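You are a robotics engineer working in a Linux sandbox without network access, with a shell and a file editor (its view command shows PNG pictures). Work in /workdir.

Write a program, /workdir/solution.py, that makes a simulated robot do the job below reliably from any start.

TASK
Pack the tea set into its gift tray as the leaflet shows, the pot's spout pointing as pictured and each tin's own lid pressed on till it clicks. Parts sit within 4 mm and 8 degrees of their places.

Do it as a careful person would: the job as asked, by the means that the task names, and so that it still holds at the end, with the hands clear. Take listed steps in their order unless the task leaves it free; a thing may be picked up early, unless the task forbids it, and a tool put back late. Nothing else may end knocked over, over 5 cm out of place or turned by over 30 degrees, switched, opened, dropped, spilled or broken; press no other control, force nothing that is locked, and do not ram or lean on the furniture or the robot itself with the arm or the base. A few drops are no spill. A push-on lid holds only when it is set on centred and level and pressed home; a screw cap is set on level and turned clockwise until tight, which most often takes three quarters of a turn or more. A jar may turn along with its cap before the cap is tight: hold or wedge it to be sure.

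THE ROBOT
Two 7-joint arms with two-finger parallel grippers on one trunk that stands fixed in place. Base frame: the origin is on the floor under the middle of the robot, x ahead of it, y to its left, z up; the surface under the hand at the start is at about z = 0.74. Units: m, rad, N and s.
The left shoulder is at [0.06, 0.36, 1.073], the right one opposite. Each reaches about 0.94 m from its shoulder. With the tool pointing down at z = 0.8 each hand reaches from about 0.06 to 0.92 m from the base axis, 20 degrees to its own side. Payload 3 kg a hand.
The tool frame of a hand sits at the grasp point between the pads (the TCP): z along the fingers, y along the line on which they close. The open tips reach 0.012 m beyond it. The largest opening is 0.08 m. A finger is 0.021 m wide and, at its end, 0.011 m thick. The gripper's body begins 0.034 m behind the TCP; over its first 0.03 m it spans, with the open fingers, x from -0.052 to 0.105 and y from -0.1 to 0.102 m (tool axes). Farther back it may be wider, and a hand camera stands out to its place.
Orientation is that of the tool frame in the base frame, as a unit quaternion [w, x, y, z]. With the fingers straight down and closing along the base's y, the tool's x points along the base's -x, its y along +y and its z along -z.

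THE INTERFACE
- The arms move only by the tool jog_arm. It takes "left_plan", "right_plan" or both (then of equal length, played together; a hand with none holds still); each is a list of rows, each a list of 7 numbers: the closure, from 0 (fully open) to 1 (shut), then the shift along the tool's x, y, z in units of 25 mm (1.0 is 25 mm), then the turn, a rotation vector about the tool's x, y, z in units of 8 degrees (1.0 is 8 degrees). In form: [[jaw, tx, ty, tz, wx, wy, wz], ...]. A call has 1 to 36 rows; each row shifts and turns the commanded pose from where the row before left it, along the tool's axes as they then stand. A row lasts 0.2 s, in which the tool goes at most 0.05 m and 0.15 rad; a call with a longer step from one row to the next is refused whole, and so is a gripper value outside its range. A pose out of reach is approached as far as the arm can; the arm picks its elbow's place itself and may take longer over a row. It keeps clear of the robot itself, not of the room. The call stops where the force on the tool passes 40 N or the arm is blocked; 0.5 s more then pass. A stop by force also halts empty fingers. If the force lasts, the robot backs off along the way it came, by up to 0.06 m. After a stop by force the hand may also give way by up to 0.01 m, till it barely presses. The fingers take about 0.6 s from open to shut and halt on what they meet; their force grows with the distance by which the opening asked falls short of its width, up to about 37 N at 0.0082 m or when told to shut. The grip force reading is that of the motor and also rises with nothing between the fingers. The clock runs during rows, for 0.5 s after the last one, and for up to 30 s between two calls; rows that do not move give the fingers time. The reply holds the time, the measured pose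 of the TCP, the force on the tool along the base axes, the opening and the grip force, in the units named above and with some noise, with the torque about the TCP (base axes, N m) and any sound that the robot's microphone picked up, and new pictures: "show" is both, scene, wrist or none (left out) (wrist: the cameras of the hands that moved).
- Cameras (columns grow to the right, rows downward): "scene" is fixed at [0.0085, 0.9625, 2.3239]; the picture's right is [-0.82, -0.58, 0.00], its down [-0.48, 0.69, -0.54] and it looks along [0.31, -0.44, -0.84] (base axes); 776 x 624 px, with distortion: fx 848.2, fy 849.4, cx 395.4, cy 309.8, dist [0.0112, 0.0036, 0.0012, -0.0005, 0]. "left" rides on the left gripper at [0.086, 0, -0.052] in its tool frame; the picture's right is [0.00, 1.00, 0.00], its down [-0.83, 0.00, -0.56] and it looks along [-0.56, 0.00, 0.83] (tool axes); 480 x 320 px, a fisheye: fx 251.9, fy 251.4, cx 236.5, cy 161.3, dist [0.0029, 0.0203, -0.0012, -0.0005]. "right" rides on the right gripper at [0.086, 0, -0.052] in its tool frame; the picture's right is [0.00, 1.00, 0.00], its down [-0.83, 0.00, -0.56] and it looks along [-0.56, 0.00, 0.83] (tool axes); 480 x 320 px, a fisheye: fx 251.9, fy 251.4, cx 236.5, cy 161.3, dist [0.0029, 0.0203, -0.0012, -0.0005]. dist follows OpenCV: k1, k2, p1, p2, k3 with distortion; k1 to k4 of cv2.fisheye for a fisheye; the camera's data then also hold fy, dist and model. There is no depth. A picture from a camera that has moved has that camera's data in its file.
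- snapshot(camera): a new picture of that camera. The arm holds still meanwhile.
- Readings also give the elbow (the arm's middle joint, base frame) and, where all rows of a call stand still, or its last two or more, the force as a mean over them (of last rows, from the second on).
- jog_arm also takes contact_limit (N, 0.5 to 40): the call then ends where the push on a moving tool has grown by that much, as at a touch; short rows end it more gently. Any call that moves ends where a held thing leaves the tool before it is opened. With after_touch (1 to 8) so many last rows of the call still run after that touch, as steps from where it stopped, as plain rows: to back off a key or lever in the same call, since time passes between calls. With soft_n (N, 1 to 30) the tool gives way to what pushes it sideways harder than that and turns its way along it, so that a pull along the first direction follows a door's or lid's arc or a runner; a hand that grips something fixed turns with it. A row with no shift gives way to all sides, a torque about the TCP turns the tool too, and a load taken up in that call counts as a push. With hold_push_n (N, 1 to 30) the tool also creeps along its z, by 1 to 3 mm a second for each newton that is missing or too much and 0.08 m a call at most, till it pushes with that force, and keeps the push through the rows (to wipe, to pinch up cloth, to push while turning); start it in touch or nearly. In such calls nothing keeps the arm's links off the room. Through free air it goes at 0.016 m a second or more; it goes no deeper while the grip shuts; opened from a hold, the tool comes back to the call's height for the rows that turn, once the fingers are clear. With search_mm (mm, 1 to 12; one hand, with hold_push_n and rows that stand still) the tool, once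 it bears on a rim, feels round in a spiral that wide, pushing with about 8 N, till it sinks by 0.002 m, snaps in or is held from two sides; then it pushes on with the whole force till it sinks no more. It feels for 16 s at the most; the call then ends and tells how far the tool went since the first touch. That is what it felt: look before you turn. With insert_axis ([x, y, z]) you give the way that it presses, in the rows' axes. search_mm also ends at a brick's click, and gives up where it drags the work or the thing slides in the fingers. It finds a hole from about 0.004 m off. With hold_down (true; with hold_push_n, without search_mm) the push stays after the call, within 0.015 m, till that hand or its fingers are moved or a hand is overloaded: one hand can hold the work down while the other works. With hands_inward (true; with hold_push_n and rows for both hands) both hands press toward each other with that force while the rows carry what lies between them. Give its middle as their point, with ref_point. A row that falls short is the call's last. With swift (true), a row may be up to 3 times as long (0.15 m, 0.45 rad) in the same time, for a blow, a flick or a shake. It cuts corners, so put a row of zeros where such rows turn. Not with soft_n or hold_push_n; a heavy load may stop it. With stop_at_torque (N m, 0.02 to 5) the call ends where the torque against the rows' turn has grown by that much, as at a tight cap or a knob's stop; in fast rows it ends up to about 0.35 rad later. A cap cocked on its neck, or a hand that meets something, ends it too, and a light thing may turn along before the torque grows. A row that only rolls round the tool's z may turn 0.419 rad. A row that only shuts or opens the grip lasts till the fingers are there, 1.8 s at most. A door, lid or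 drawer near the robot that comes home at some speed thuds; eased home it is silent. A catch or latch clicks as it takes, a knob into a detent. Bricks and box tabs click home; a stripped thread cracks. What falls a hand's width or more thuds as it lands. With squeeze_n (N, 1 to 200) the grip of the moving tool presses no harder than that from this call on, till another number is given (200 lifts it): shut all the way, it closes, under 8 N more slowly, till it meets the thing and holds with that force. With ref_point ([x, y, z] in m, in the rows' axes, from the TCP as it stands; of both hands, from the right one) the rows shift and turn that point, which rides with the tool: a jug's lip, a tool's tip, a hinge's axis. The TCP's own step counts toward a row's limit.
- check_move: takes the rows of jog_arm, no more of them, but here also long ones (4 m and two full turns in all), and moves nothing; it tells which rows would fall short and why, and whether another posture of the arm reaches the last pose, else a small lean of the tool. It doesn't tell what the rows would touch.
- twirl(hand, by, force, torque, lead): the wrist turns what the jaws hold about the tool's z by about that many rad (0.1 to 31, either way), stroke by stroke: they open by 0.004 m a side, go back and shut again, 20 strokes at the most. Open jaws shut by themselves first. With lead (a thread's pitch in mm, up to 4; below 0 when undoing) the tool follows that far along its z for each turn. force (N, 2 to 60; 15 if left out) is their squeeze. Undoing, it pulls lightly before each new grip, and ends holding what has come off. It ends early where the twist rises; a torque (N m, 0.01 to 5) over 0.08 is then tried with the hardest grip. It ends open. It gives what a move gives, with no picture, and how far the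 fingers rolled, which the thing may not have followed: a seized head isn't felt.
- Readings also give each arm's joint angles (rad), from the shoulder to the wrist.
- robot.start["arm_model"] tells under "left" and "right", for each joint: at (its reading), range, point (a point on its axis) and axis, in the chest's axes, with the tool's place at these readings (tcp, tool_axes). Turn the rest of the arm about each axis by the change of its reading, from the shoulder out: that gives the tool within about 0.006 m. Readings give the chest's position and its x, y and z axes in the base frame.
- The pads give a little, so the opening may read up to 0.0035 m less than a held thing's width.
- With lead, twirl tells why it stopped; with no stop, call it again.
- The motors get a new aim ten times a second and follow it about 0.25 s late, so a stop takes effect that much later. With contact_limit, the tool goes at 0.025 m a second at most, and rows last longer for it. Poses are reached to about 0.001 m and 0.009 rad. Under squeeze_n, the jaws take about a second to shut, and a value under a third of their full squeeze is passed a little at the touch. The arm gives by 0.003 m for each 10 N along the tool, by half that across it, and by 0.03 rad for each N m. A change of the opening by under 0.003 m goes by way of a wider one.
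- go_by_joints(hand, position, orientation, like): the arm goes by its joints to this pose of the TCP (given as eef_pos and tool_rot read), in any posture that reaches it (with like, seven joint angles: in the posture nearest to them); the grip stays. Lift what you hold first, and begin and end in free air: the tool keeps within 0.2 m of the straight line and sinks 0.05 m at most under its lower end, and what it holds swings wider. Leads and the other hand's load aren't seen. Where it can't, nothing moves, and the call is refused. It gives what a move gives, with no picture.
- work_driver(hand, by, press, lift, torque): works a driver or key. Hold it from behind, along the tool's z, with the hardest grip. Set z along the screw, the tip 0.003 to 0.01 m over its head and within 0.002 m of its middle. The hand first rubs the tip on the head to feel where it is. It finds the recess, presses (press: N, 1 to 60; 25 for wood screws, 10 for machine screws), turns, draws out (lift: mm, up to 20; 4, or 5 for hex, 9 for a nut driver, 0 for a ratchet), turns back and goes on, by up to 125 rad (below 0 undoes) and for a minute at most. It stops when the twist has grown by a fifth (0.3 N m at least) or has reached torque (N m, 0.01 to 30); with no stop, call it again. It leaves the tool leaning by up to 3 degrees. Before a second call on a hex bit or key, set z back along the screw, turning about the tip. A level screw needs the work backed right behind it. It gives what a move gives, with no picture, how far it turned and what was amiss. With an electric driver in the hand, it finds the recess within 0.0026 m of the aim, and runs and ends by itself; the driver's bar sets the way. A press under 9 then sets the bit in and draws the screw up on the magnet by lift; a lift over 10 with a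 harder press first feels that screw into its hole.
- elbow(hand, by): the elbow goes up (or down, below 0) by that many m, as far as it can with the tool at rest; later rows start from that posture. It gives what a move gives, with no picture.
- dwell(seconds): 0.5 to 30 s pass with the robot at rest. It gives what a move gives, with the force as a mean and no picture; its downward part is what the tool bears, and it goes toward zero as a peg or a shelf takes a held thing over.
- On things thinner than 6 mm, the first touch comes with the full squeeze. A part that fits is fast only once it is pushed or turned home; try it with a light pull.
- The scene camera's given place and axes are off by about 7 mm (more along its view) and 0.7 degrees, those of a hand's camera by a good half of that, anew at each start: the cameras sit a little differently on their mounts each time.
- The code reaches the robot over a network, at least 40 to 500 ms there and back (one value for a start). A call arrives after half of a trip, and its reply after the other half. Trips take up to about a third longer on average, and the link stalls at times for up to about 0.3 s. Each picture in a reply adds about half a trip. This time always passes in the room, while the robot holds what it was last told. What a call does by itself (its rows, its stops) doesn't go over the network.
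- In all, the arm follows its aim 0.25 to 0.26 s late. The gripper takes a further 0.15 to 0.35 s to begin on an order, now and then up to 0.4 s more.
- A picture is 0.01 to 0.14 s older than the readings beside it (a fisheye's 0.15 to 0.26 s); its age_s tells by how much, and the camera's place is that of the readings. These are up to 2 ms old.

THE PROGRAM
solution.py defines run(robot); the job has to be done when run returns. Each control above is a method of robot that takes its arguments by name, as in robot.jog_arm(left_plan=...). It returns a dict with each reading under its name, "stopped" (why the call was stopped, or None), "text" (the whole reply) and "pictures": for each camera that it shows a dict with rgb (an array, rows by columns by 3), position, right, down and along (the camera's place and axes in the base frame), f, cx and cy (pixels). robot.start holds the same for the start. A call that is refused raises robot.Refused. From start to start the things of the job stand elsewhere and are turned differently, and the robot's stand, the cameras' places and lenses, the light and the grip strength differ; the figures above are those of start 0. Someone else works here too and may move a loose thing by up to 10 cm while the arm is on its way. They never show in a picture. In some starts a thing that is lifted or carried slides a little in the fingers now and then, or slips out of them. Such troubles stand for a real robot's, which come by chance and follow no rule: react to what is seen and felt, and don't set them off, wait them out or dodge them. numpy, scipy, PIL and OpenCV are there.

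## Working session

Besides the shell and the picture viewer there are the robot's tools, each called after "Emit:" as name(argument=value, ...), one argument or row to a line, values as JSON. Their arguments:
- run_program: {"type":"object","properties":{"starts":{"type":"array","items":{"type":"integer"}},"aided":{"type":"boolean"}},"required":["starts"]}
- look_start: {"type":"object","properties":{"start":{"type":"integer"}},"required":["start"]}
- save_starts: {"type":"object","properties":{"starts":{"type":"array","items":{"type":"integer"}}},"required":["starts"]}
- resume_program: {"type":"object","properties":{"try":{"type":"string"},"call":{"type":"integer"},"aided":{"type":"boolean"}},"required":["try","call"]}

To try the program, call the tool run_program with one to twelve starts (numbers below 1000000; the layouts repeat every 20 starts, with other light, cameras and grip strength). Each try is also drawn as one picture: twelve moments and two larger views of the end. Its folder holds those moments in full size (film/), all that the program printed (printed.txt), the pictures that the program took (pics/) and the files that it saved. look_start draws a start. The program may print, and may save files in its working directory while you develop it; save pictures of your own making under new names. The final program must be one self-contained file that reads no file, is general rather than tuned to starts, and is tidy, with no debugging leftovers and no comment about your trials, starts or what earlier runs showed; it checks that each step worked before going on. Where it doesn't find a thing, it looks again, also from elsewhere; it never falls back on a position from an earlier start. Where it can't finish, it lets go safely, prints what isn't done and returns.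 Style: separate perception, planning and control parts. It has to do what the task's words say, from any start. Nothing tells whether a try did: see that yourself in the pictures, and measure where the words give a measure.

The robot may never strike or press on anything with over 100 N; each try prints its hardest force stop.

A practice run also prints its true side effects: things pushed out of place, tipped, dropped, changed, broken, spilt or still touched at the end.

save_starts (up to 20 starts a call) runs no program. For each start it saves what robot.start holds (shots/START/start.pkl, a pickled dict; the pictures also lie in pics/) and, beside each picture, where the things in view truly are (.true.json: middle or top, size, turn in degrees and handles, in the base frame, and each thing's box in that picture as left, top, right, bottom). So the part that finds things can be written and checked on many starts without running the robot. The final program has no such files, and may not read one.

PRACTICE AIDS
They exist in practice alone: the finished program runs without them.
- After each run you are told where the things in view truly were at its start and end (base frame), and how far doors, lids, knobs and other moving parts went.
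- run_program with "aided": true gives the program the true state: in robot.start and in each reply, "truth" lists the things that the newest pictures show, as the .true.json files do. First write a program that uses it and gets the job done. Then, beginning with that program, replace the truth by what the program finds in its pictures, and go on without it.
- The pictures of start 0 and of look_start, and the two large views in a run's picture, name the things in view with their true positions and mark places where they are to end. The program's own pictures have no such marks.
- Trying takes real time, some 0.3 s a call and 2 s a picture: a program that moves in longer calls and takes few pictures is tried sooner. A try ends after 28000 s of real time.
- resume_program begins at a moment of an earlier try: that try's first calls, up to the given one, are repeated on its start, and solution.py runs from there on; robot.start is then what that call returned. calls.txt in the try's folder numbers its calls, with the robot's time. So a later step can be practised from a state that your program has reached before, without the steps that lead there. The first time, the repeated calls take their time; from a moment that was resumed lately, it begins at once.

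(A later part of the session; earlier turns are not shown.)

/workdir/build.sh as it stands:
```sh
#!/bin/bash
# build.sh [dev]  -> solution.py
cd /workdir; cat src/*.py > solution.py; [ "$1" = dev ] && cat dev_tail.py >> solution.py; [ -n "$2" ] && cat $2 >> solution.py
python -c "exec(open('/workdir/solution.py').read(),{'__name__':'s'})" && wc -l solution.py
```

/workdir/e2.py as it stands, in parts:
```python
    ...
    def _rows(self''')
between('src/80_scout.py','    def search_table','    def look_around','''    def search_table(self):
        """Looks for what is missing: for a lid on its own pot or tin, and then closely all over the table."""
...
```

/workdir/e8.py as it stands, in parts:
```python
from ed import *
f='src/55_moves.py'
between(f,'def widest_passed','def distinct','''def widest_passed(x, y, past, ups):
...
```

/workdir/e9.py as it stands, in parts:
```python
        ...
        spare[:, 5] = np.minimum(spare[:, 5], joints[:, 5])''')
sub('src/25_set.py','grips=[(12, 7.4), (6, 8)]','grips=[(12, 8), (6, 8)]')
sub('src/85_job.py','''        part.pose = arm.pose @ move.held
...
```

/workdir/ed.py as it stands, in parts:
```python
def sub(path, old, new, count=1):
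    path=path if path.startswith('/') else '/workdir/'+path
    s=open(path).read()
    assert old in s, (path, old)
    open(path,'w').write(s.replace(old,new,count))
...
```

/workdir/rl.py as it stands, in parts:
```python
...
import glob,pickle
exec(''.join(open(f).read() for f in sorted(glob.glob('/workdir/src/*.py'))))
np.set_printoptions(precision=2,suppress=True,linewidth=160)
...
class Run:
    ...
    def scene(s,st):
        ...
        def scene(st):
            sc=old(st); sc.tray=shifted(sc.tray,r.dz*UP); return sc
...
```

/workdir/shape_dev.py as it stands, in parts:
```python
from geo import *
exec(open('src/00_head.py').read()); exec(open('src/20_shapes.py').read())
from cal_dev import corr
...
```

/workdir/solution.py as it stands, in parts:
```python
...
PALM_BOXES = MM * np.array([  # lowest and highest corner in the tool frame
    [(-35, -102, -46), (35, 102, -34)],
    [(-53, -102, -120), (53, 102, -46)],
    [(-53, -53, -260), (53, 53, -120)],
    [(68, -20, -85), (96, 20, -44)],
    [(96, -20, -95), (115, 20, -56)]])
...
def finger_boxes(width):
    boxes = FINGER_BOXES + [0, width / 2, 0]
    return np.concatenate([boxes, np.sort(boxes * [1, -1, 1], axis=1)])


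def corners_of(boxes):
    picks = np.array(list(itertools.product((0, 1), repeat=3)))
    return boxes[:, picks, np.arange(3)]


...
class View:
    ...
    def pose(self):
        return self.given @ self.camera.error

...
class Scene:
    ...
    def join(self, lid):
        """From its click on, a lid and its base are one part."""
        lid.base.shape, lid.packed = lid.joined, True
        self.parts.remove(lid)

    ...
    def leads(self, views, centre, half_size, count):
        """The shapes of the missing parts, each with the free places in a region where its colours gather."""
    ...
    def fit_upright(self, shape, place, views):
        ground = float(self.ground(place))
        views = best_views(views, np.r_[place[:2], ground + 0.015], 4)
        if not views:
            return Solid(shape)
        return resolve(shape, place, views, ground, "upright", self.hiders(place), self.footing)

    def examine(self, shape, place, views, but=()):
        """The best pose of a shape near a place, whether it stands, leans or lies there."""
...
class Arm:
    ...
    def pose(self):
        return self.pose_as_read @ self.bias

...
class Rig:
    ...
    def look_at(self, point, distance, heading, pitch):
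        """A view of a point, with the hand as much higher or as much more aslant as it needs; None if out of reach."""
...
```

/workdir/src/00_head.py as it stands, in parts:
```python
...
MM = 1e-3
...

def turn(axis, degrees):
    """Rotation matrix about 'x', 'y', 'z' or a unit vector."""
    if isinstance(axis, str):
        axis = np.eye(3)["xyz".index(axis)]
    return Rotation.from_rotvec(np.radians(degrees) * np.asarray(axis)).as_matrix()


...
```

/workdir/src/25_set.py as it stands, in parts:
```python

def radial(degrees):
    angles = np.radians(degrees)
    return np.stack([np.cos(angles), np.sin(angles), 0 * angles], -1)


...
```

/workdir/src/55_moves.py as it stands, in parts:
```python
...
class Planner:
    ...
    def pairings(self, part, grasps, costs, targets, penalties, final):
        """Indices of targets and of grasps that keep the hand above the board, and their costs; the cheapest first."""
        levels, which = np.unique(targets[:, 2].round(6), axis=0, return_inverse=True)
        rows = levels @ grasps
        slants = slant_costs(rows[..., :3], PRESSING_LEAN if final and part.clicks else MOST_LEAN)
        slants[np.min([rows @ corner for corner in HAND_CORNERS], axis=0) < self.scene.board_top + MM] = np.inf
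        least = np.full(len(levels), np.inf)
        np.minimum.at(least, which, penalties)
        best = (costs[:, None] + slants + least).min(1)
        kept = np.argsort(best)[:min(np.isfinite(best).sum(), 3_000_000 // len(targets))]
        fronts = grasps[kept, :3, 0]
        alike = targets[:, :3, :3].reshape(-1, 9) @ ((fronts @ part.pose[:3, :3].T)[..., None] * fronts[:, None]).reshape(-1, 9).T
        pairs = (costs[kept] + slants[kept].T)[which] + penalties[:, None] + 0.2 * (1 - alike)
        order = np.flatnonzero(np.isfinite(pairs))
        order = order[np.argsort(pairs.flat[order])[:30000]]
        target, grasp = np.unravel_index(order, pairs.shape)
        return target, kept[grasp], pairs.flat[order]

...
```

```bash
cd /workdir; cat src/40_scene.py; cat dev_tail.py
```

```text
# ======================================================================================
# Perception: the scene as a whole
# ======================================================================================

def overlapping(a, b):
    """Whether two solids claim the same room."""
    if np.linalg.norm(a.middle - b.middle) > a.shape.reach + b.shape.reach:
        return False
    shares = []
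    for one, other in ((a, b), (b, a)):
        hull = other.shape.hull
        local = apply(inverse(other.pose), one.cloud[:200])
        shares.append(((local @ hull[:, :3].T + hull[:, 3]).max(1) < 0).mean())
    return max(shares) > 0.15


class Scene:
    """What is known of the table: the tray, the board, the clutter and the parts."""

    SURE, CLEAR, LIKELY = 0.66, 0.58, 0.40  # scores

    def __init__(self, tray):
        self.tray = tray
        self.parts = leaflet_parts()
        self.board, self.board_half = tray, TRAY_HALF
        self.plan = Plan(tray[:3, 3] + (0.12, 0, 0), np.array([0.45, 0.75]), 2 * MM)
        self.colourful = np.zeros(self.plan.shape, bool)
        self.leaflet = np.zeros(self.plan.shape, bool)

    @property
    def board_top(self):
        return self.tray[2, 3] - TRAY_THICKNESS

    @property
    def table_top(self):
        return self.board_top - BOARD_THICKNESS

    def known(self, but=()):
        return [part for part in self.parts if part.pose is not None and part not in but]

    def missing(self):
        return [part for part in self.parts if part.pose is None]

    def around(self, point, but=(), radius=0.13):
        return [part for part in self.known(but) if np.linalg.norm(part.middle[:2] - point[:2]) < radius]

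    def goal(self, part):
        if part.base is None:
            return self.tray @ part.seat
        goal = self.goal(part.base) @ part.seat
        return shifted(goal, (part.base.middle - goal[:3, 3]) * (1, 1, 0)) if part.base.packed else goal

    def seated(self, part, pose):
        """Whether a part at that pose sits in its place, with room to spare within the task's bounds."""
        miss = inverse(self.goal(part)) @ pose
        turned = abs(wrapped(heading_of(miss[:3, 0]), part.shape.period)) if part.shape.period else 0
        shift = apply(miss, part.shape.centre) - part.shape.centre
        on_rim = part.shape.long and abs(miss[2, 0]) > np.radians(1.8)
        return (np.hypot(*shift[:2]) < 3.6 * MM and abs(shift[2]) < 3 * MM and tilt_of(miss) < 6 and turned < 5.5
                and not on_rim)

    def join(self, lid):
        """From its click on, a lid and its base are one part."""
        lid.base.shape, lid.packed = lid.joined, True
        self.parts.remove(lid)

    def unpack(self, part):
        for other in self.parts:
            other.packed &= part not in (other, other.base)

    def covered(self, part):
        """Whether a loose lid is packed on a part."""
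        return any(lid.packed and lid.base is part for lid in self.parts)

    def astray(self, part):
        """Whether a part is neither packed nor nearly in its place."""
        return not part.packed and np.linalg.norm((self.goal(part) - part.pose)[:3, 3]) > 6 * MM

    def on_tray(self, part):
        return bool(within(self.tray, TRAY_HALF, part.middle))

    def ground(self, points):
        """The height of the table, the board or the tray's top under each point."""
        return np.where(within(self.tray, TRAY_HALF, points), self.tray[2, 3],
                        np.where(within(self.board, self.board_half, points), self.board_top, self.table_top))

    def floors(self, place, but=()):
        """The heights at which a part may rest near a place: on the ground, in a pocket or on a packed part."""
        floors = [float(self.ground(place))]
        for other in self.parts:
            if other.base is None and np.linalg.norm(self.goal(other)[:2, 3] - place[:2]) < 0.018:
                taken = other.packed and other not in but
                floors.append(other.cloud[:, 2].max() - 6.5 * MM if taken else self.goal(other)[2, 3])
        return floors

    def footing(self, cloud):
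        """A factor that falls from 1 as points sink deeper into the ground than anything could."""
        lowest = np.min([self.ground(cloud + 6 * MM * side) for side in radial(np.arange(0, 360, 90))], axis=0)
        sunk = lowest - POCKET_DEPTH * within(self.tray, TRAY_HALF, cloud) - cloud[:, 2]
        return np.interp(sunk.max(), (3.5 * MM, 8 * MM), (1, 0.5))

    def squared(self, part):
        """The pose in which a part would stand squarely on the nearest floor, or None if it is far from that."""
        floor = min(self.floors(part.middle, but=[part]), key=lambda floor: abs(floor - part.pose[2, 3]))
        if tilt_of(part.pose) < 10 and abs(floor - part.pose[2, 3]) < 5 * MM:
            return pose_of(swing(part.pose[:3, 2], UP) @ part.pose[:3, :3], (*part.middle[:2], floor))
        return None

    def clutter(self):
        """The heights of the other things on the table, taken to rise steeply from their outlines."""
        heights = 0
        for mask, highest in ((self.colourful, 0.04), (self.leaflet, 0.26)):
            depth = cv2.distanceTransform(mask.astype(np.uint8), cv2.DIST_L2, 3) * self.plan.cell
            heights = np.maximum(heights, mask * np.minimum(4 * MM + 1.5 * depth, highest))
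        return heights

    def find_board(self, views):
        plan = Plan(self.tray[:3, 3], np.array([0.36, 0.63]), 3 * MM)
        colours, _ = colour_map(plan, views, self.board_top, ["board"])
        grey = cv2.morphologyEx((colours[0] > 0.4).astype(np.uint8), cv2.MORPH_OPEN, np.ones((5, 5)))
        labels, _ = ndimage.label(grey | within(self.tray, TRAY_HALF + 0.015, plan.xy))
        board = labels == labels[plan.index(self.tray[:3, 3])]
        (x, y), size, heading = cv2.minAreaRect(plan.xy[board].astype(np.float32))
        self.board = pose_of(turn("z", heading), (x, y, self.board_top))
        self.board_half = np.array(size) / 2 + plan.cell / 2

    def find_leaflet(self, views):
        """Takes the large patch behind the board that is not the table's wood for the standing leaflet."""
        colours, weight = colour_map(self.plan, views, self.table_top, ["wood"])
        behind = (within(shifted(self.tray, self.tray[:3, 1] * 0.5), (0.35, 0.35), self.plan.xy)
                  & ~within(self.board, self.board_half + 0.06, self.plan.xy))
        patch = ndimage.binary_opening(behind & ((weight < 0.1) | (colours[0] < 0.4)), np.ones((15, 15)))
        self.leaflet = ndimage.binary_fill_holes(patch)

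    def map_clutter(self, views):
        """Marks what is colourful and no known part, wherever the views show the table well."""
        masks = []
        for view in views:
            mask = np.ones(view.clear.shape, np.uint8)
            for solid in self.known():
                outline = cv2.convexHull(view.project(solid.cloud[:300]).astype(np.int32))
                cv2.fillConvexPoly(mask, outline, 0)
                cv2.polylines(mask, [outline], True, 0, int(7 * view.focal[0] * MM / (view.eye - solid.middle)[2]))
            masks.append(mask)
        dull = ("board", "wood", "black", "brown", "cream", "white", "steel")
        colours, weight = colour_map(self.plan, views, self.table_top + 5 * MM, dull, masks)
        seen = weight > 0.25
        colourful = ndimage.binary_opening(seen & (colours.sum(0) < 0.5), np.ones((3, 3)))
        self.colourful = np.where(seen, colourful, self.colourful) & ~within(self.tray, TRAY_HALF + 0.025, self.plan.xy)
        for part in self.known():
            self.colourful[self.plan.index(part.cloud)] = False

    def track_tray(self, views):
        """Updates the poses of the tray and all that is packed in it; tells whether it is about where it was."""
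        tray, share = fit_tray(views, self.tray, (10, 7, 5, 3, 2, 2), self.known(), firmness=100)
        if share > 0.45:
            self.move_tray(tray)
        return share > 0.45

    def move_tray(self, tray):
        for part in self.parts:
            if part.packed:
                part.pose = tray @ inverse(self.tray) @ part.pose
        self.tray = tray

    def leads(self, views, centre, half_size, count):
        """The shapes of the missing parts, each with the free places in a region where its colours gather."""
        plan = Plan(centre, np.broadcast_to(half_size, 2), 3 * MM)
        colours, _ = colour_map(plan, views, self.board_top + 0.016)
        leads = []
        for shape in dict.fromkeys(part.shape for part in self.missing()):
            places = [place for place in likely_places(shape, plan, colours, 4 * count)
                      if not self.around(place, radius=0.016) and not self.leaflet[self.plan.index(place)]]
            leads += [(shape, place) for place in places[:count]]
        return leads

    def hiders(self, point, but=()):
        return [*self.around(point, but), Felt(self.tray)]

    def fit_upright(self, shape, place, views):
        ground = float(self.ground(place))
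        views = best_views(views, np.r_[place[:2], ground + 0.015], 4)
        if not views:
            return Solid(shape)
        return resolve(shape, place, views, ground, "upright", self.hiders(place), self.footing)

    def examine(self, shape, place, views, but=()):
        """The best pose of a shape near a place, whether it stands, leans or lies there."""
        floors, others = self.floors(place, but), self.hiders(place, but)

        def in_stance(stance):
            return best_of([resolve(shape, place, views, floor, stance, others, self.footing) for floor in floors])

        best = in_stance("upright")
        for stance, needed in (("leaning", 0.25 < best.score < 0.9), ("lying", best.score < self.SURE)):
            fit = in_stance(stance) if needed else best
            if fit.score > best.score + 0.02 and tilt_of(fit.pose) > 6:
                best = fit
        return best

    def refit(self, part, pose, views, prior):
        """A part fitted anew, from a pose that is nearly right."""
        others = self.hiders(part.middle, but=[part])
        pose = fit_shape(part.shape, pose, views, (4, 3, 2, 1.5, 1.5), prior, others)
        pose = with_features(part.shape, pose, views, others)
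        if part.shape.shows_spin:
            pose = fit_shape(part.shape, pose, views, (2, 1.5), prior, others)
        return Solid(part.shape, pose, agreement(part.shape, pose, views, others))

    def refit_standing(self, part, views, shift):
        """The same on the premise that it stands squarely, within about that shift (mm) of its known place."""
        pose = self.squared(part)
        if pose is None:
            return Solid(part.shape)
        return self.refit(part, pose, views, leeway(part.shape, pose, (shift, shift, 0.1), 0.1))

    def remeasure(self, part, views):
        """A part that has hardly moved, taken to stand squarely unless it clearly fits better otherwise."""
        square = self.refit_standing(part, views, 5)
        if square.pose is not None and self.covered(part):
            return square  # under its lid, a pot hardly shows a tilt; the lid does
        loose = self.refit(part, part.pose, views, leeway(part.shape, part.pose, 5, 6))
        return loose if square.pose is None or loose.score > square.score + 0.05 else square

    def review(self, part, views, thorough):
        """Updates a part's pose from close views, or forgets it if they show that it has gone."""
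        views = best_views(views, part.middle, 3)
        if len(views) < 2 and not thorough:
            return
        fit = self.remeasure(part, views)
        if thorough or fit.score < self.LIKELY:
            fresh = self.examine(part.shape, part.middle, views, but=[part])
            swung = 0 if fresh.pose is None else angle_between(fresh.pose[:3, 2], fit.pose[:3, 2])
            if part.clicks and swung > 90:  # a tin's lid looks much the same from either side
                fresh.pose = flipped(part.shape, fresh.pose)
            if fresh.score > fit.score + (0.08 if swung > 6 else 0.02):
                fit = fresh
            if part.clicks:
                fit.pose = right_way_up(fit, views)
        part.pose, part.score = fit.pose if fit.score > 0.8 * self.LIKELY else None, fit.score
        if part.packed and (part.pose is None or not self.seated(part, part.pose)):
            self.unpack(part)

    def shows(self, view, part):
        """How well one view bears a part's pose out."""
        return agreement(part.shape, part.pose, [view], self.hiders(part.middle, but=[part]))

    def fit_held(self, part, view):
        """The pose of a part in the fingers: much as it was gripped, or else slid down or swung between the pads."""
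        def fitted(pose, reaches, prior, trust):
            pose = fit_shape(shape, pose, [view], reaches, prior, others)
            return Solid(shape, pose, trust * agreement(shape, pose, [view], others))

        shape, others = part.shape, self.around(part.middle, but=[part])
        firm = leeway(shape, part.pose, (0.5, 0.7, 0.4), (0.6, 1.3), view.tool[:3, :3], spin=3.5)
        fits = [fitted(part.pose, (2, 2, 1.5, 1.5), firm, 1.0)]
        closing = view.tool[:3, 1]
        level = unit(np.cross(closing, UP))
        axes = np.c_[level, closing, np.cross(level, closing)]
        for degrees in (0, -10, 10, -20, 20):
            for drop in (0, 4, 8, 12):
                start = shifted(fits[0].pose, -drop * MM * UP)
                start = nudged(start, np.r_[0, 0, 0, np.radians(degrees) * closing], view.tool[:3, 3])
                loose = leeway(shape, start, (1, 0.2, 2), (0.7, 3), axes, spin=2)
                fits.append(fitted(start, (4, 3, 2, 1.5), loose, 0.85 - abs(degrees) / 200))
            if best_of(fits).score > 0.45:
                break
        best = best_of(fits)
        return Solid(shape, with_labels(shape, best.pose, [view], others), best.score)

    def assign(self, fits, least):
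        """Gives the best of the fits to missing parts of their shapes; only a lid and its base may share room."""
        for fit in sorted(fits, key=lambda fit: -fit.score):
            twins = [part for part in self.missing() if part.shape is fit.shape]
            if twins and fit.score > least:
                part = min(twins, key=lambda part: np.linalg.norm(self.goal(part)[:3, 3] - fit.middle))
                touched = [other for other in self.known() if overlapping(fit, other)]
                if all(fit.score > self.CLEAR and (other is part.base or other.base is part) for other in touched):
                    part.pose, part.score = fit.pose, fit.score


# ---- development logging (not part of the final program)
import pickle, time, traceback
FLIP_TEST=False; BUDGET=3900
LOG=dict(views=[],events=[],text=[]); SHEET=[]; T0=time.time(); DEV={}
TN={'pot':'small clay pot','lid of the pot':'small clay pot lid','jug':'cream sharing jug','scoop':'bamboo leaf scoop','tortoise':'clay tortoise',**{f'{c} tin':f'small {c} tin' for c in('red','green','black')},**{f'lid of the {c} tin':f'{c} tin lid' for c in('red','green','black')}}
def tname(p): return TN.get(p.name) or p.name.split('(')[1][:-1]+' tasting cup'
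def short(p): return p.name.replace('lid of the ','L-').replace(' tin','T').replace(' ','')[:8]
def say(*a): LOG['text'].append('%4.0f '%(time.time()-T0)+' '.join(map(str,a)))
def mm(v): return '('+','.join('%.1f'%x for x in np.ravel(v)/MM)+')'
def vs_truth(p,pose,view):
    tt=[t for t in (getattr(view,'truth',None) or []) if t['name']==tname(p)]
    if not tt or pose is None: return ''
    m=apply(pose,p.shape.centre); t=min(tt,key=lambda t:np.linalg.norm(m-t['centre']))
    return 'err%s tilt %.0f/%.0f'%(mm(m-t['centre']),tilt_of(pose),t.get('tilt',0))+(' yaw %.0f'%wrapped(heading_of(pose[:3,0])-t['yaw'],p.shape.period) if p.shape.period else '')
def crop(v,solids,point,label,half=.05,size=200):
    c=v.project(point); r=half*v.focal[0]/np.linalg.norm(v.eye-point); k=size/2/r
    M=np.array([[k,0,size/2-k*c[0]],[0,k,size/2-k*c[1]]])
    im=np.clip(cv2.warpAffine(v.balanced*130,M,(size,size),flags=cv2.INTER_CUBIC),0,255).astype(np.uint8)
    for s in solids:
        if s.pose is None: continue
        p=s.shape.outline(apply(inverse(s.pose),v.eye))[0]
        for a in (v.project(apply(s.pose,p))@M[:,:2].T+M[:,2])[::2]: cv2.circle(im,tuple(int(round(x)) for x in a),0,(0,255,255),-1)
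    cv2.putText(im,label,(2,12),0,.42,(255,255,0),1); SHEET.append(im)
def state(sc): return dict(tray=sc.tray,names=[p.name for p in sc.parts],poses=[p.pose for p in sc.parts],packed=[p.packed for p in sc.parts])
def wrap(cls,name):
    def deco(f):
        old=getattr(cls,name); setattr(cls,name,lambda self,*a,**k:f(old,self,*a,**k))
    return deco
@wrap(Arm,'look')
def _(old,self):
    r=self._call(self.robot.snapshot,camera=self.hand); pic=r['pictures'][self.hand]; v=View(pic,self.camera,self.width); v.truth=r.get('truth'); v.id=len(LOG['views']); DEV['view']=v
    LOG['views'].append(dict(pic={**pic,'rgb':cv2.imencode('.jpg',np.asarray(pic['rgb']),[cv2.IMWRITE_JPEG_QUALITY,96,cv2.IMWRITE_JPEG_SAMPLING_FACTOR,cv2.IMWRITE_JPEG_SAMPLING_FACTOR_444])[1]},hand=self.hand,width=self.width,truth=v.truth,pose=self.pose_as_read))
    self.bias=inverse(self.pose_as_read)@v.tool; return v
@wrap(Arm,'_call')
def _(old,self,control,**o):
    try: r=old(self,control,**o)
    except Setback as e: say('   REFUSED',e); raise
    o={k:v for k,v in o.items() if 'plan' not in k}
    if r.get('heard') or 'hold_push_n' in o or (r.get('stopped') and 'as much as' not in r['stopped']): say('   reply',o,r.get('stopped'),'heard',r.get('heard'),'F',self.reading('force'),'at',mm(self.pose[:3,3]),'w %.1f'%(self.width/MM))
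    if r.get('truth'):
        for t in r['truth']:
            if 'cup' not in t['name']:
                c=DEV.setdefault('seen',{}).get(t['name']); DEV['seen'][t['name']]=np.array(t['centre']); m=DEV['packer'].carried or DEV.get('last'); DEV['last']=m
                if c is not None and np.linalg.norm(c-t['centre'])>.005 and not (m and tname(m.part)==t['name']): say('   TRUTH moved',t['name'],c,t['centre'])
    LOG.setdefault('joints',[]).append((time.time()-T0,r.get('clock'),self.hand,self.pose,self.reading('joint angles'),self.reading('elbow'),self.width))
    return r
@wrap(Arm,'raise_elbow')
def _(old,self):
    a,j=self.elbow_sway(),self.reading('joint angles'); old(self); say('   elbow',self.hand,'%.2f>%.2f'%(a,self.elbow_sway()),np.round(j,1),np.round(self.reading('joint angles'),1))
@wrap(Arm,'can_follow')
def _(old,self,path):
    ok=old(self,path)
    if not ok:
        try: t=self.robot.check_move(**{f"{self.hand}_plan": self._rows(path,stride=1.0,swivel=1.0)+self._still(1)})['text']
        except Exception as e: t=repr(e)
        say('   CANNOT',self.hand,np.round(self.reading('joint angles'),1),'to',path[-1][:3,3].round(2),'roll %.0f'%self.body.roll(path[-1]),t.replace('\n',' ')[:330])
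    return ok
@wrap(Arm,'feel')
def _(old,self,goal,*a,**k):
    t=old(self,goal,*a,**k)
    if t or a[:1]!=(self.GUARDED,): say('   feel touched',t,'miss',mm((self.pose-goal)[:3,3]),'F',self.reading('force'))
    return t
@wrap(Arm,'grip')
def _(old,self,f):
    old(self,f); say('   grip w %.1f f %.1f'%(self.width/MM,self.reading('grasp_force')))
def fitlog(kind):
    def f(old,self,part,views,*a,**k):
        vs=views if isinstance(views,list) else [views]; before=part.pose; st=state(self); r=old(self,part,views,*a,**k); res=part if r is None else r
        LOG['events'].append(dict(kind=kind,part=self.parts.index(part),views=[v.id for v in vs],state=st,pose=res.pose,score=res.score,args=a,kw=k))
        if kind=='review' and not k.get('thorough') and res.pose is not None and not st['packed'][self.parts.index(part)]: return r
        if not vs or kind=='refit' and DEV.get('inreview'): return r
        d=mm(apply(res.pose,part.shape.centre)-apply(before,part.shape.centre)) if res.pose is not None else 'GONE'
        say('  ',kind,short(part),'v%d %.2f moved'%(vs[0].id,res.score),d,'tilt %.0f'%tilt_of(res.pose) if res.pose is not None else '',vs_truth(part,res.pose,vs[0]))
        if len(SHEET)<200: crop(vs[0],[res],apply(before,part.shape.centre),'%s %s %.2f v%d'%(kind[:4],short(part),res.score,vs[0].id))
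        return r
    return f
wrap(Scene,'remeasure')(fitlog('refit')); wrap(Scene,'fit_held')(fitlog('held'))
@wrap(Scene,'review')
def _(old,self,*a,**k):
    DEV['inreview']=1
    try: return old(self,*a,**k)
    finally: DEV['inreview']=0
wrap(Scene,'review')(fitlog('review'))
@wrap(Scene,'examine')
def _(old,self,shape,place,views,but=()):
    st=state(self); r=old(self,shape,place,views,but); p=next(p for p in self.parts if p.shape is shape)
    LOG['events'].append(dict(kind='examine',part=self.parts.index(p),views=[v.id for v in views],state=st,place=place,but=[self.parts.index(b) for b in but],pose=r.pose,score=r.score))
    if not DEV.get('inreview'): say('   examine',short(p),'v%d'%views[0].id,np.round(place[:2],2),'%.2f'%r.score,'' if r.pose is None else 'tilt %.0f'%tilt_of(r.pose),vs_truth(p,r.pose,views[0]))
    return r
@wrap(Scene,'track_tray')
def _(old,self,views):
    t=self.tray; st=state(self); ok=old(self,views); LOG['events'].append(dict(kind='track',views=[v.id for v in views],state=st,tray=self.tray,ok=ok))
    say('   track v%d'%views[0].id,ok,mm((self.tray-t)[:3,3]),'yaw %.1f'%heading_of(self.tray[:3,0])); return ok
@wrap(Scene,'seated')
def _(old,self,part,pose):
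    ok=old(self,part,pose); m=inverse(self.goal(part))@pose
    if np.linalg.norm(m[:3,3])<.03: say('   seated',short(part),ok,mm(m[:3,3]),'tilt %.1f yaw %.1f'%(tilt_of(m),wrapped(heading_of(m[:3,0]),part.shape.period or 1)))
    return ok
@wrap(Scout,'survey')
def _(old,self):
    sc=old(self); say('survey',sc.tray[:3,3].round(4),len(LOG['views']),'views;',' '.join('%s %.2f%s'%(short(p),p.score,'' if p.pose is not None and tilt_of(p.pose)<3 else '!' if p.pose is None else ' t%.0f'%tilt_of(p.pose)) for p in sc.parts))
    if FLIP_TEST:
        k=int(abs(sum(self.rig.arms['left'].robot.start['left_eef_pos']))*1e4)%9; lid=[p for p in sc.parts if p.clicks][k%3]
        if k<3 and lid.pose is not None and tilt_of(lid.pose)<30: lid.pose=flipped(lid.shape,lid.pose); say('FLIP TEST',lid.name); print('FLIP TEST',lid.name)
    LOG['survey']=dict(state(sc),board=sc.board,board_half=sc.board_half,colourful=sc.colourful,leaflet=sc.leaflet); return sc
@wrap(Packer,'attempt')
def _(old,self,f,*a):
    DEV['n']=DEV.get('n',0)+1
    if (time.time()-T0>BUDGET or DEV['n']>110) and not DEV.get('abort'): DEV['abort']=1; raise RuntimeError('DEV ABORT')
    say('==',f.__name__ if f.__name__!='<lambda>' else 'check' if not a else '',*[short(p) if isinstance(p,Part) else np.round(p,2) for p in a]); return old(self,f,*a)
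@wrap(Packer,'back_off')
def _(old,self,e):
    say('   SETBACK',type(e).__name__,e); return old(self,e)
@wrap(Arm,'untwist')
def _(old,self):
    j=self.reading('joint angles'); old(self); say('   untwist',self.hand,np.round(j,1),np.round(self.reading('joint angles'),1))
@wrap(Packer,'take')
def _(old,self,m,views):
    a,b=m.part.pose@inverse(m.held),m.target@inverse(m.held)
    say('   move',short(m.part),m.hand,'final' if m.final else 'SPOT '+str(m.target[:2,3].round(2)),'from',m.part.middle[:2].round(2),'pitch %.0f>%.0f head %.0f>%.0f w %.1f gaps'%(*[np.sign(x[2,0])*(180-tilt_of(x)) for x in(a,b)],*[heading_of(-x[:3,0]) for x in(a,b)],m.width/MM),mm(m.gaps))
    return old(self,m,views)
@wrap(Scout,'check_tray')
def _(old,self):
    old(self); say('  ',' '.join('%s %.2f%s'%(short(p),p.score,'' if p.packed else '!') for p in self.scene.parts))
@wrap(Packer,'run')
def _(old,self):
    DEV['packer']=self; return old(self)
_run=run
def run(robot):
    try: _run(robot)
    except BaseException: print(traceback.format_exc()[-900:]); say(traceback.format_exc())
    p=DEV['packer']; LOG['cameras']={h:(a.camera.mount,a.camera.error,a.camera.grey) for h,a in p.rig.arms.items()}; LOG['start']={k:v for k,v in robot.start.items() if k!='pictures'}
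    if p.scene: LOG['end']=state(p.scene)
    DEV['fin']=time.time(); say('end: cpu %.0f s, %d views'%(time.process_time(),len(LOG['views']))); print(LOG['text'][-1])
    open('dev.txt','w').write('\n'.join(LOG['text'])+'\n'); pickle.dump(LOG,open('log.pkl','wb'))
    for k in range(0,len(SHEET),48):
        S=SHEET[k:k+48]; S+=[S[0]*0]*(-len(S)%8); cv2.imwrite('sheet%d.png'%(k//48),np.vstack([np.hstack(S[i:i+8]) for i in range(0,len(S),8)])[...,::-1])
```

```bash
cd /workdir; cat > lint.py <<'E'
import ast,re,collections,sys
src=open('/workdir/solution.py').read(); t=ast.parse(src)
for i,l in enumerate(src.split('\n'),1):
    if len(l)>120 or l!=l.rstrip(): print('LONG',i,len(l),l.strip()[:150])
loads=collections.Counter()
for n in ast.walk(t):
    if isinstance(n,ast.Name) and isinstance(n.ctx,ast.Load): loads[n.id]+=1
    if isinstance(n,ast.Attribute) and isinstance(n.ctx,ast.Load): loads[n.attr]+=1
    if isinstance(n,ast.AugAssign): loads[getattr(n.target,'id',getattr(n.target,'attr',''))]+=0
for n in ast.walk(t):
    if isinstance(n,(ast.FunctionDef,ast.ClassDef)) and not loads[n.name] and not n.name.startswith('__'): print('unused def',n.name)
    if isinstance(n,ast.Name) and isinstance(n.ctx,ast.Store) and not loads[n.id] and n.id!='_': print('unused name',n.id,n.lineno)
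    if isinstance(n,ast.Attribute) and isinstance(n.ctx,ast.Store) and not loads[n.attr]: print('unused attr',n.attr,n.lineno)
    if isinstance(n,ast.alias) and not loads[n.asname or n.name]: print('unused import',n.name)
    if isinstance(n,ast.FunctionDef):
        used={m.id for m in ast.walk(n) if isinstance(m,ast.Name) and isinstance(m.ctx,ast.Load)}
        for a in n.args.args:
            if a.arg not in used and a.arg not in('self','_'): print('unused arg',n.name,a.arg)
        for m in ast.walk(n):
            if isinstance(m,ast.Name) and isinstance(m.ctx,ast.Store) and m.id not in used and m.id!='_': print('unused local',n.name,m.id)
        if n.end_lineno-n.lineno>32: print('long function',n.name,n.end_lineno-n.lineno)
L=src.split('\n')
for i,l in enumerate(L):
    if re.match(r'(def |class |@data|# ====)',l) and i>2 and not L[i-1].startswith(('@','#')) and not(L[i-1]==''==L[i-2] and L[i-3]!=''): print('blank lines',i+1,l[:50])
E
./build.sh; python lint.py
```

```text
2544 solution.py
LONG 1541 121 HALF_FINGER, TIPS, FINGER_LENGTH = 11.5 * MM, 12.5 * MM, 43.5 * MM  # half its width; its end beyond the TCP; free length
LONG 1721 130 alike = targets[:, :3, :3].reshape(-1, 9) @ ((fronts @ part.pose[:3, :3].T)[..., None] * fronts[:, None]).reshape(-1, 9).T
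LONG 2148 121 views += filter(None, [self.rig.look_at(point, far, heading * side, pitch) for far, heading, pitch in looks])
LONG 2192 126 leads = [(scene.fit_upright(shape, place, views), place) for shape, place in scene.leads(views, centre, half_size, 4)]
LONG 2202 129 fits = [scene.examine(shape, spot, close) for shape, spot in scene.leads(close, place, 0.04, 1)] if close else []
unused local material_shares layer
unused local material_shares layer
unused local colour_map layer
unused local colour_map layer
blank lines 31 def unit(v):
blank lines 91 # ================================================
blank lines 164 # ================================================
blank lines 168 @dataclass
blank lines 418 # ================================================
blank lines 735 # ================================================
blank lines 739 @dataclass(eq=False)
blank lines 1071 def overlapping(a, b):
blank lines 1347 # ================================================
blank lines 1466 def skin(boxes, spacing):
blank lines 1843 # ================================================
blank lines 1847 class Setback(Exception):
blank lines 2104 class Scout:
blank lines 2271 class Packer:
```

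```bash
cd /workdir; cat > e10.py <<'E'
from ed import *
sub('src/55_moves.py','''HALF_FINGER, TIPS, FINGER_LENGTH = 11.5 * MM, 12.5 * MM, 43.5 * MM  # half its width; its end beyond the TCP; free length
HAND_CORNERS = np.c_[corners_of(np.r_[PALM_BOXES, finger_boxes(0)]).reshape(-1, 3), np.ones(88)]
''','''HALF_FINGER = 11.5 * MM
TIPS, FINGER_LENGTH = 12.5 * MM, 43.5 * MM  # how far the fingers reach beyond the TCP, and beyond the palm
HAND_CORNERS = corners_of(np.r_[PALM_BOXES, finger_boxes(0)]).reshape(-1, 3)
''')
sub('src/55_moves.py','''        slants[np.min([rows @ corner for corner in HAND_CORNERS], axis=0) < self.scene.board_top + MM] = np.inf
''','''        lowest = np.min([rows @ np.r_[corner, 1] for corner in HAND_CORNERS], axis=0)
        slants[lowest < self.scene.board_top + MM] = np.inf
''')
sub('src/55_moves.py','''        alike = targets[:, :3, :3].reshape(-1, 9) @ ((fronts @ part.pose[:3, :3].T)[..., None] * fronts[:, None]).reshape(-1, 9).T
''','''        facings = (fronts @ part.pose[:3, :3].T)[..., None] * fronts[:, None]
        alike = targets[:, :3, :3].reshape(-1, 9) @ facings.reshape(-1, 9).T  # 1 if the hand need not turn
''')
sub('src/80_scout.py','''            views += filter(None, [self.rig.look_at(point, far, heading * side, pitch) for far, heading, pitch in looks])
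''','''            for distance, heading, pitch in looks:
                views += filter(None, [self.rig.look_at(point, distance, heading * side, pitch)])
''')
sub('src/80_scout.py','''        leads = [(scene.fit_upright(shape, place, views), place) for shape, place in scene.leads(views, centre, half_size, 4)]
''','''        leads = [(scene.fit_upright(shape, place, views), place)
                 for shape, place in scene.leads(views, centre, half_size, 4)]
''')
sub('src/80_scout.py','''                fits = [scene.examine(shape, spot, close) for shape, spot in scene.leads(close, place, 0.04, 1)] if close else []
''','''                spots = scene.leads(close, place, 0.04, 1) if close else []
                fits = [scene.examine(shape, spot, close) for shape, spot in spots]
''')
R='''def radial(degrees):
    angles = np.radians(degrees)
    return np.stack([np.cos(angles), np.sin(angles), 0 * angles], -1)
'''
H='# '+'='*86+'\n'
sub('src/25_set.py',R+'\n',H+'# Perception: the parts of the tea set, in mm\n'+H)
sub('src/00_head.py','def turn(axis, degrees):',R.replace('degrees):\n','degrees):\n    """Level unit vectors at those headings."""\n')+'\n\ndef turn(axis, degrees):')
E
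python e10.py
cat > join.py <<'E'
import glob,re
s='\n\n\n'.join(open(f).read().strip('\n') for f in sorted(glob.glob('/workdir/src/*.py')))+'\n'
s=re.sub(r'(={20}\n)\n+(def |class |@)',r'\1\n\n\2',s)
open('/workdir/solution.py','w').write(s)
E
sed -i 's#cat src/\*.py > solution.py#python join.py#' build.sh; ./build.sh; python lint.py; head -12 src/25_set.py; python t7.py 11 17 19
```

```text
2565 solution.py
unused local material_shares layer
unused local material_shares layer
unused local colour_map layer
unused local colour_map layer


# ======================================================================================
# Perception: the parts of the tea set, in mm
# ======================================================================================

TIN_RADIUS, NECK_RADIUS = 18.6, 17.0  # mm
LABEL_SPAN = 41  # degrees to either side of the tin's y axis


def tin_shape(colour, closed=False):
    """A coloured can with a bare neck and two opposite labels, which have the colour of the neck."""
11 16s pot:r(10>10) ~scoop:rt0>0 ~scoop:lt0>0 L-redT:r(20>-5)[g5/4] L-greenT:r(5>20)[g7/4] L-blackT:l[g5/3] ~tortoise:l(-26>46)[g3/7]t129>60 ~tortoise:l(0>48)t60>12 cup1(gre:l(20>20) cup2(whi:l(-10>-10) cup4(blu:l(20>20)
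17 11s L-pot:l(7>-5) ~redT:r(34>-31)t89>24 L-redT:r(-10>-10)[g7/4] L-greenT:r[g7/4] L-blackT:r[g7/3] ~scoop:l(-20>-20)[g3/7]t0>0 scoop:l[g7/4]
19 12s ~redT:r(-14>56)t90>24 ~greenT:r(25>-41)t90>24 L-redT:r[g7/4] L-greenT:r[g7/4] L-blackT:r[g7/4] ~scoop:l(-10>-10)t0>0
```

```bash
cd /workdir; ./build.sh dev
```

```text
2704 solution.py
```

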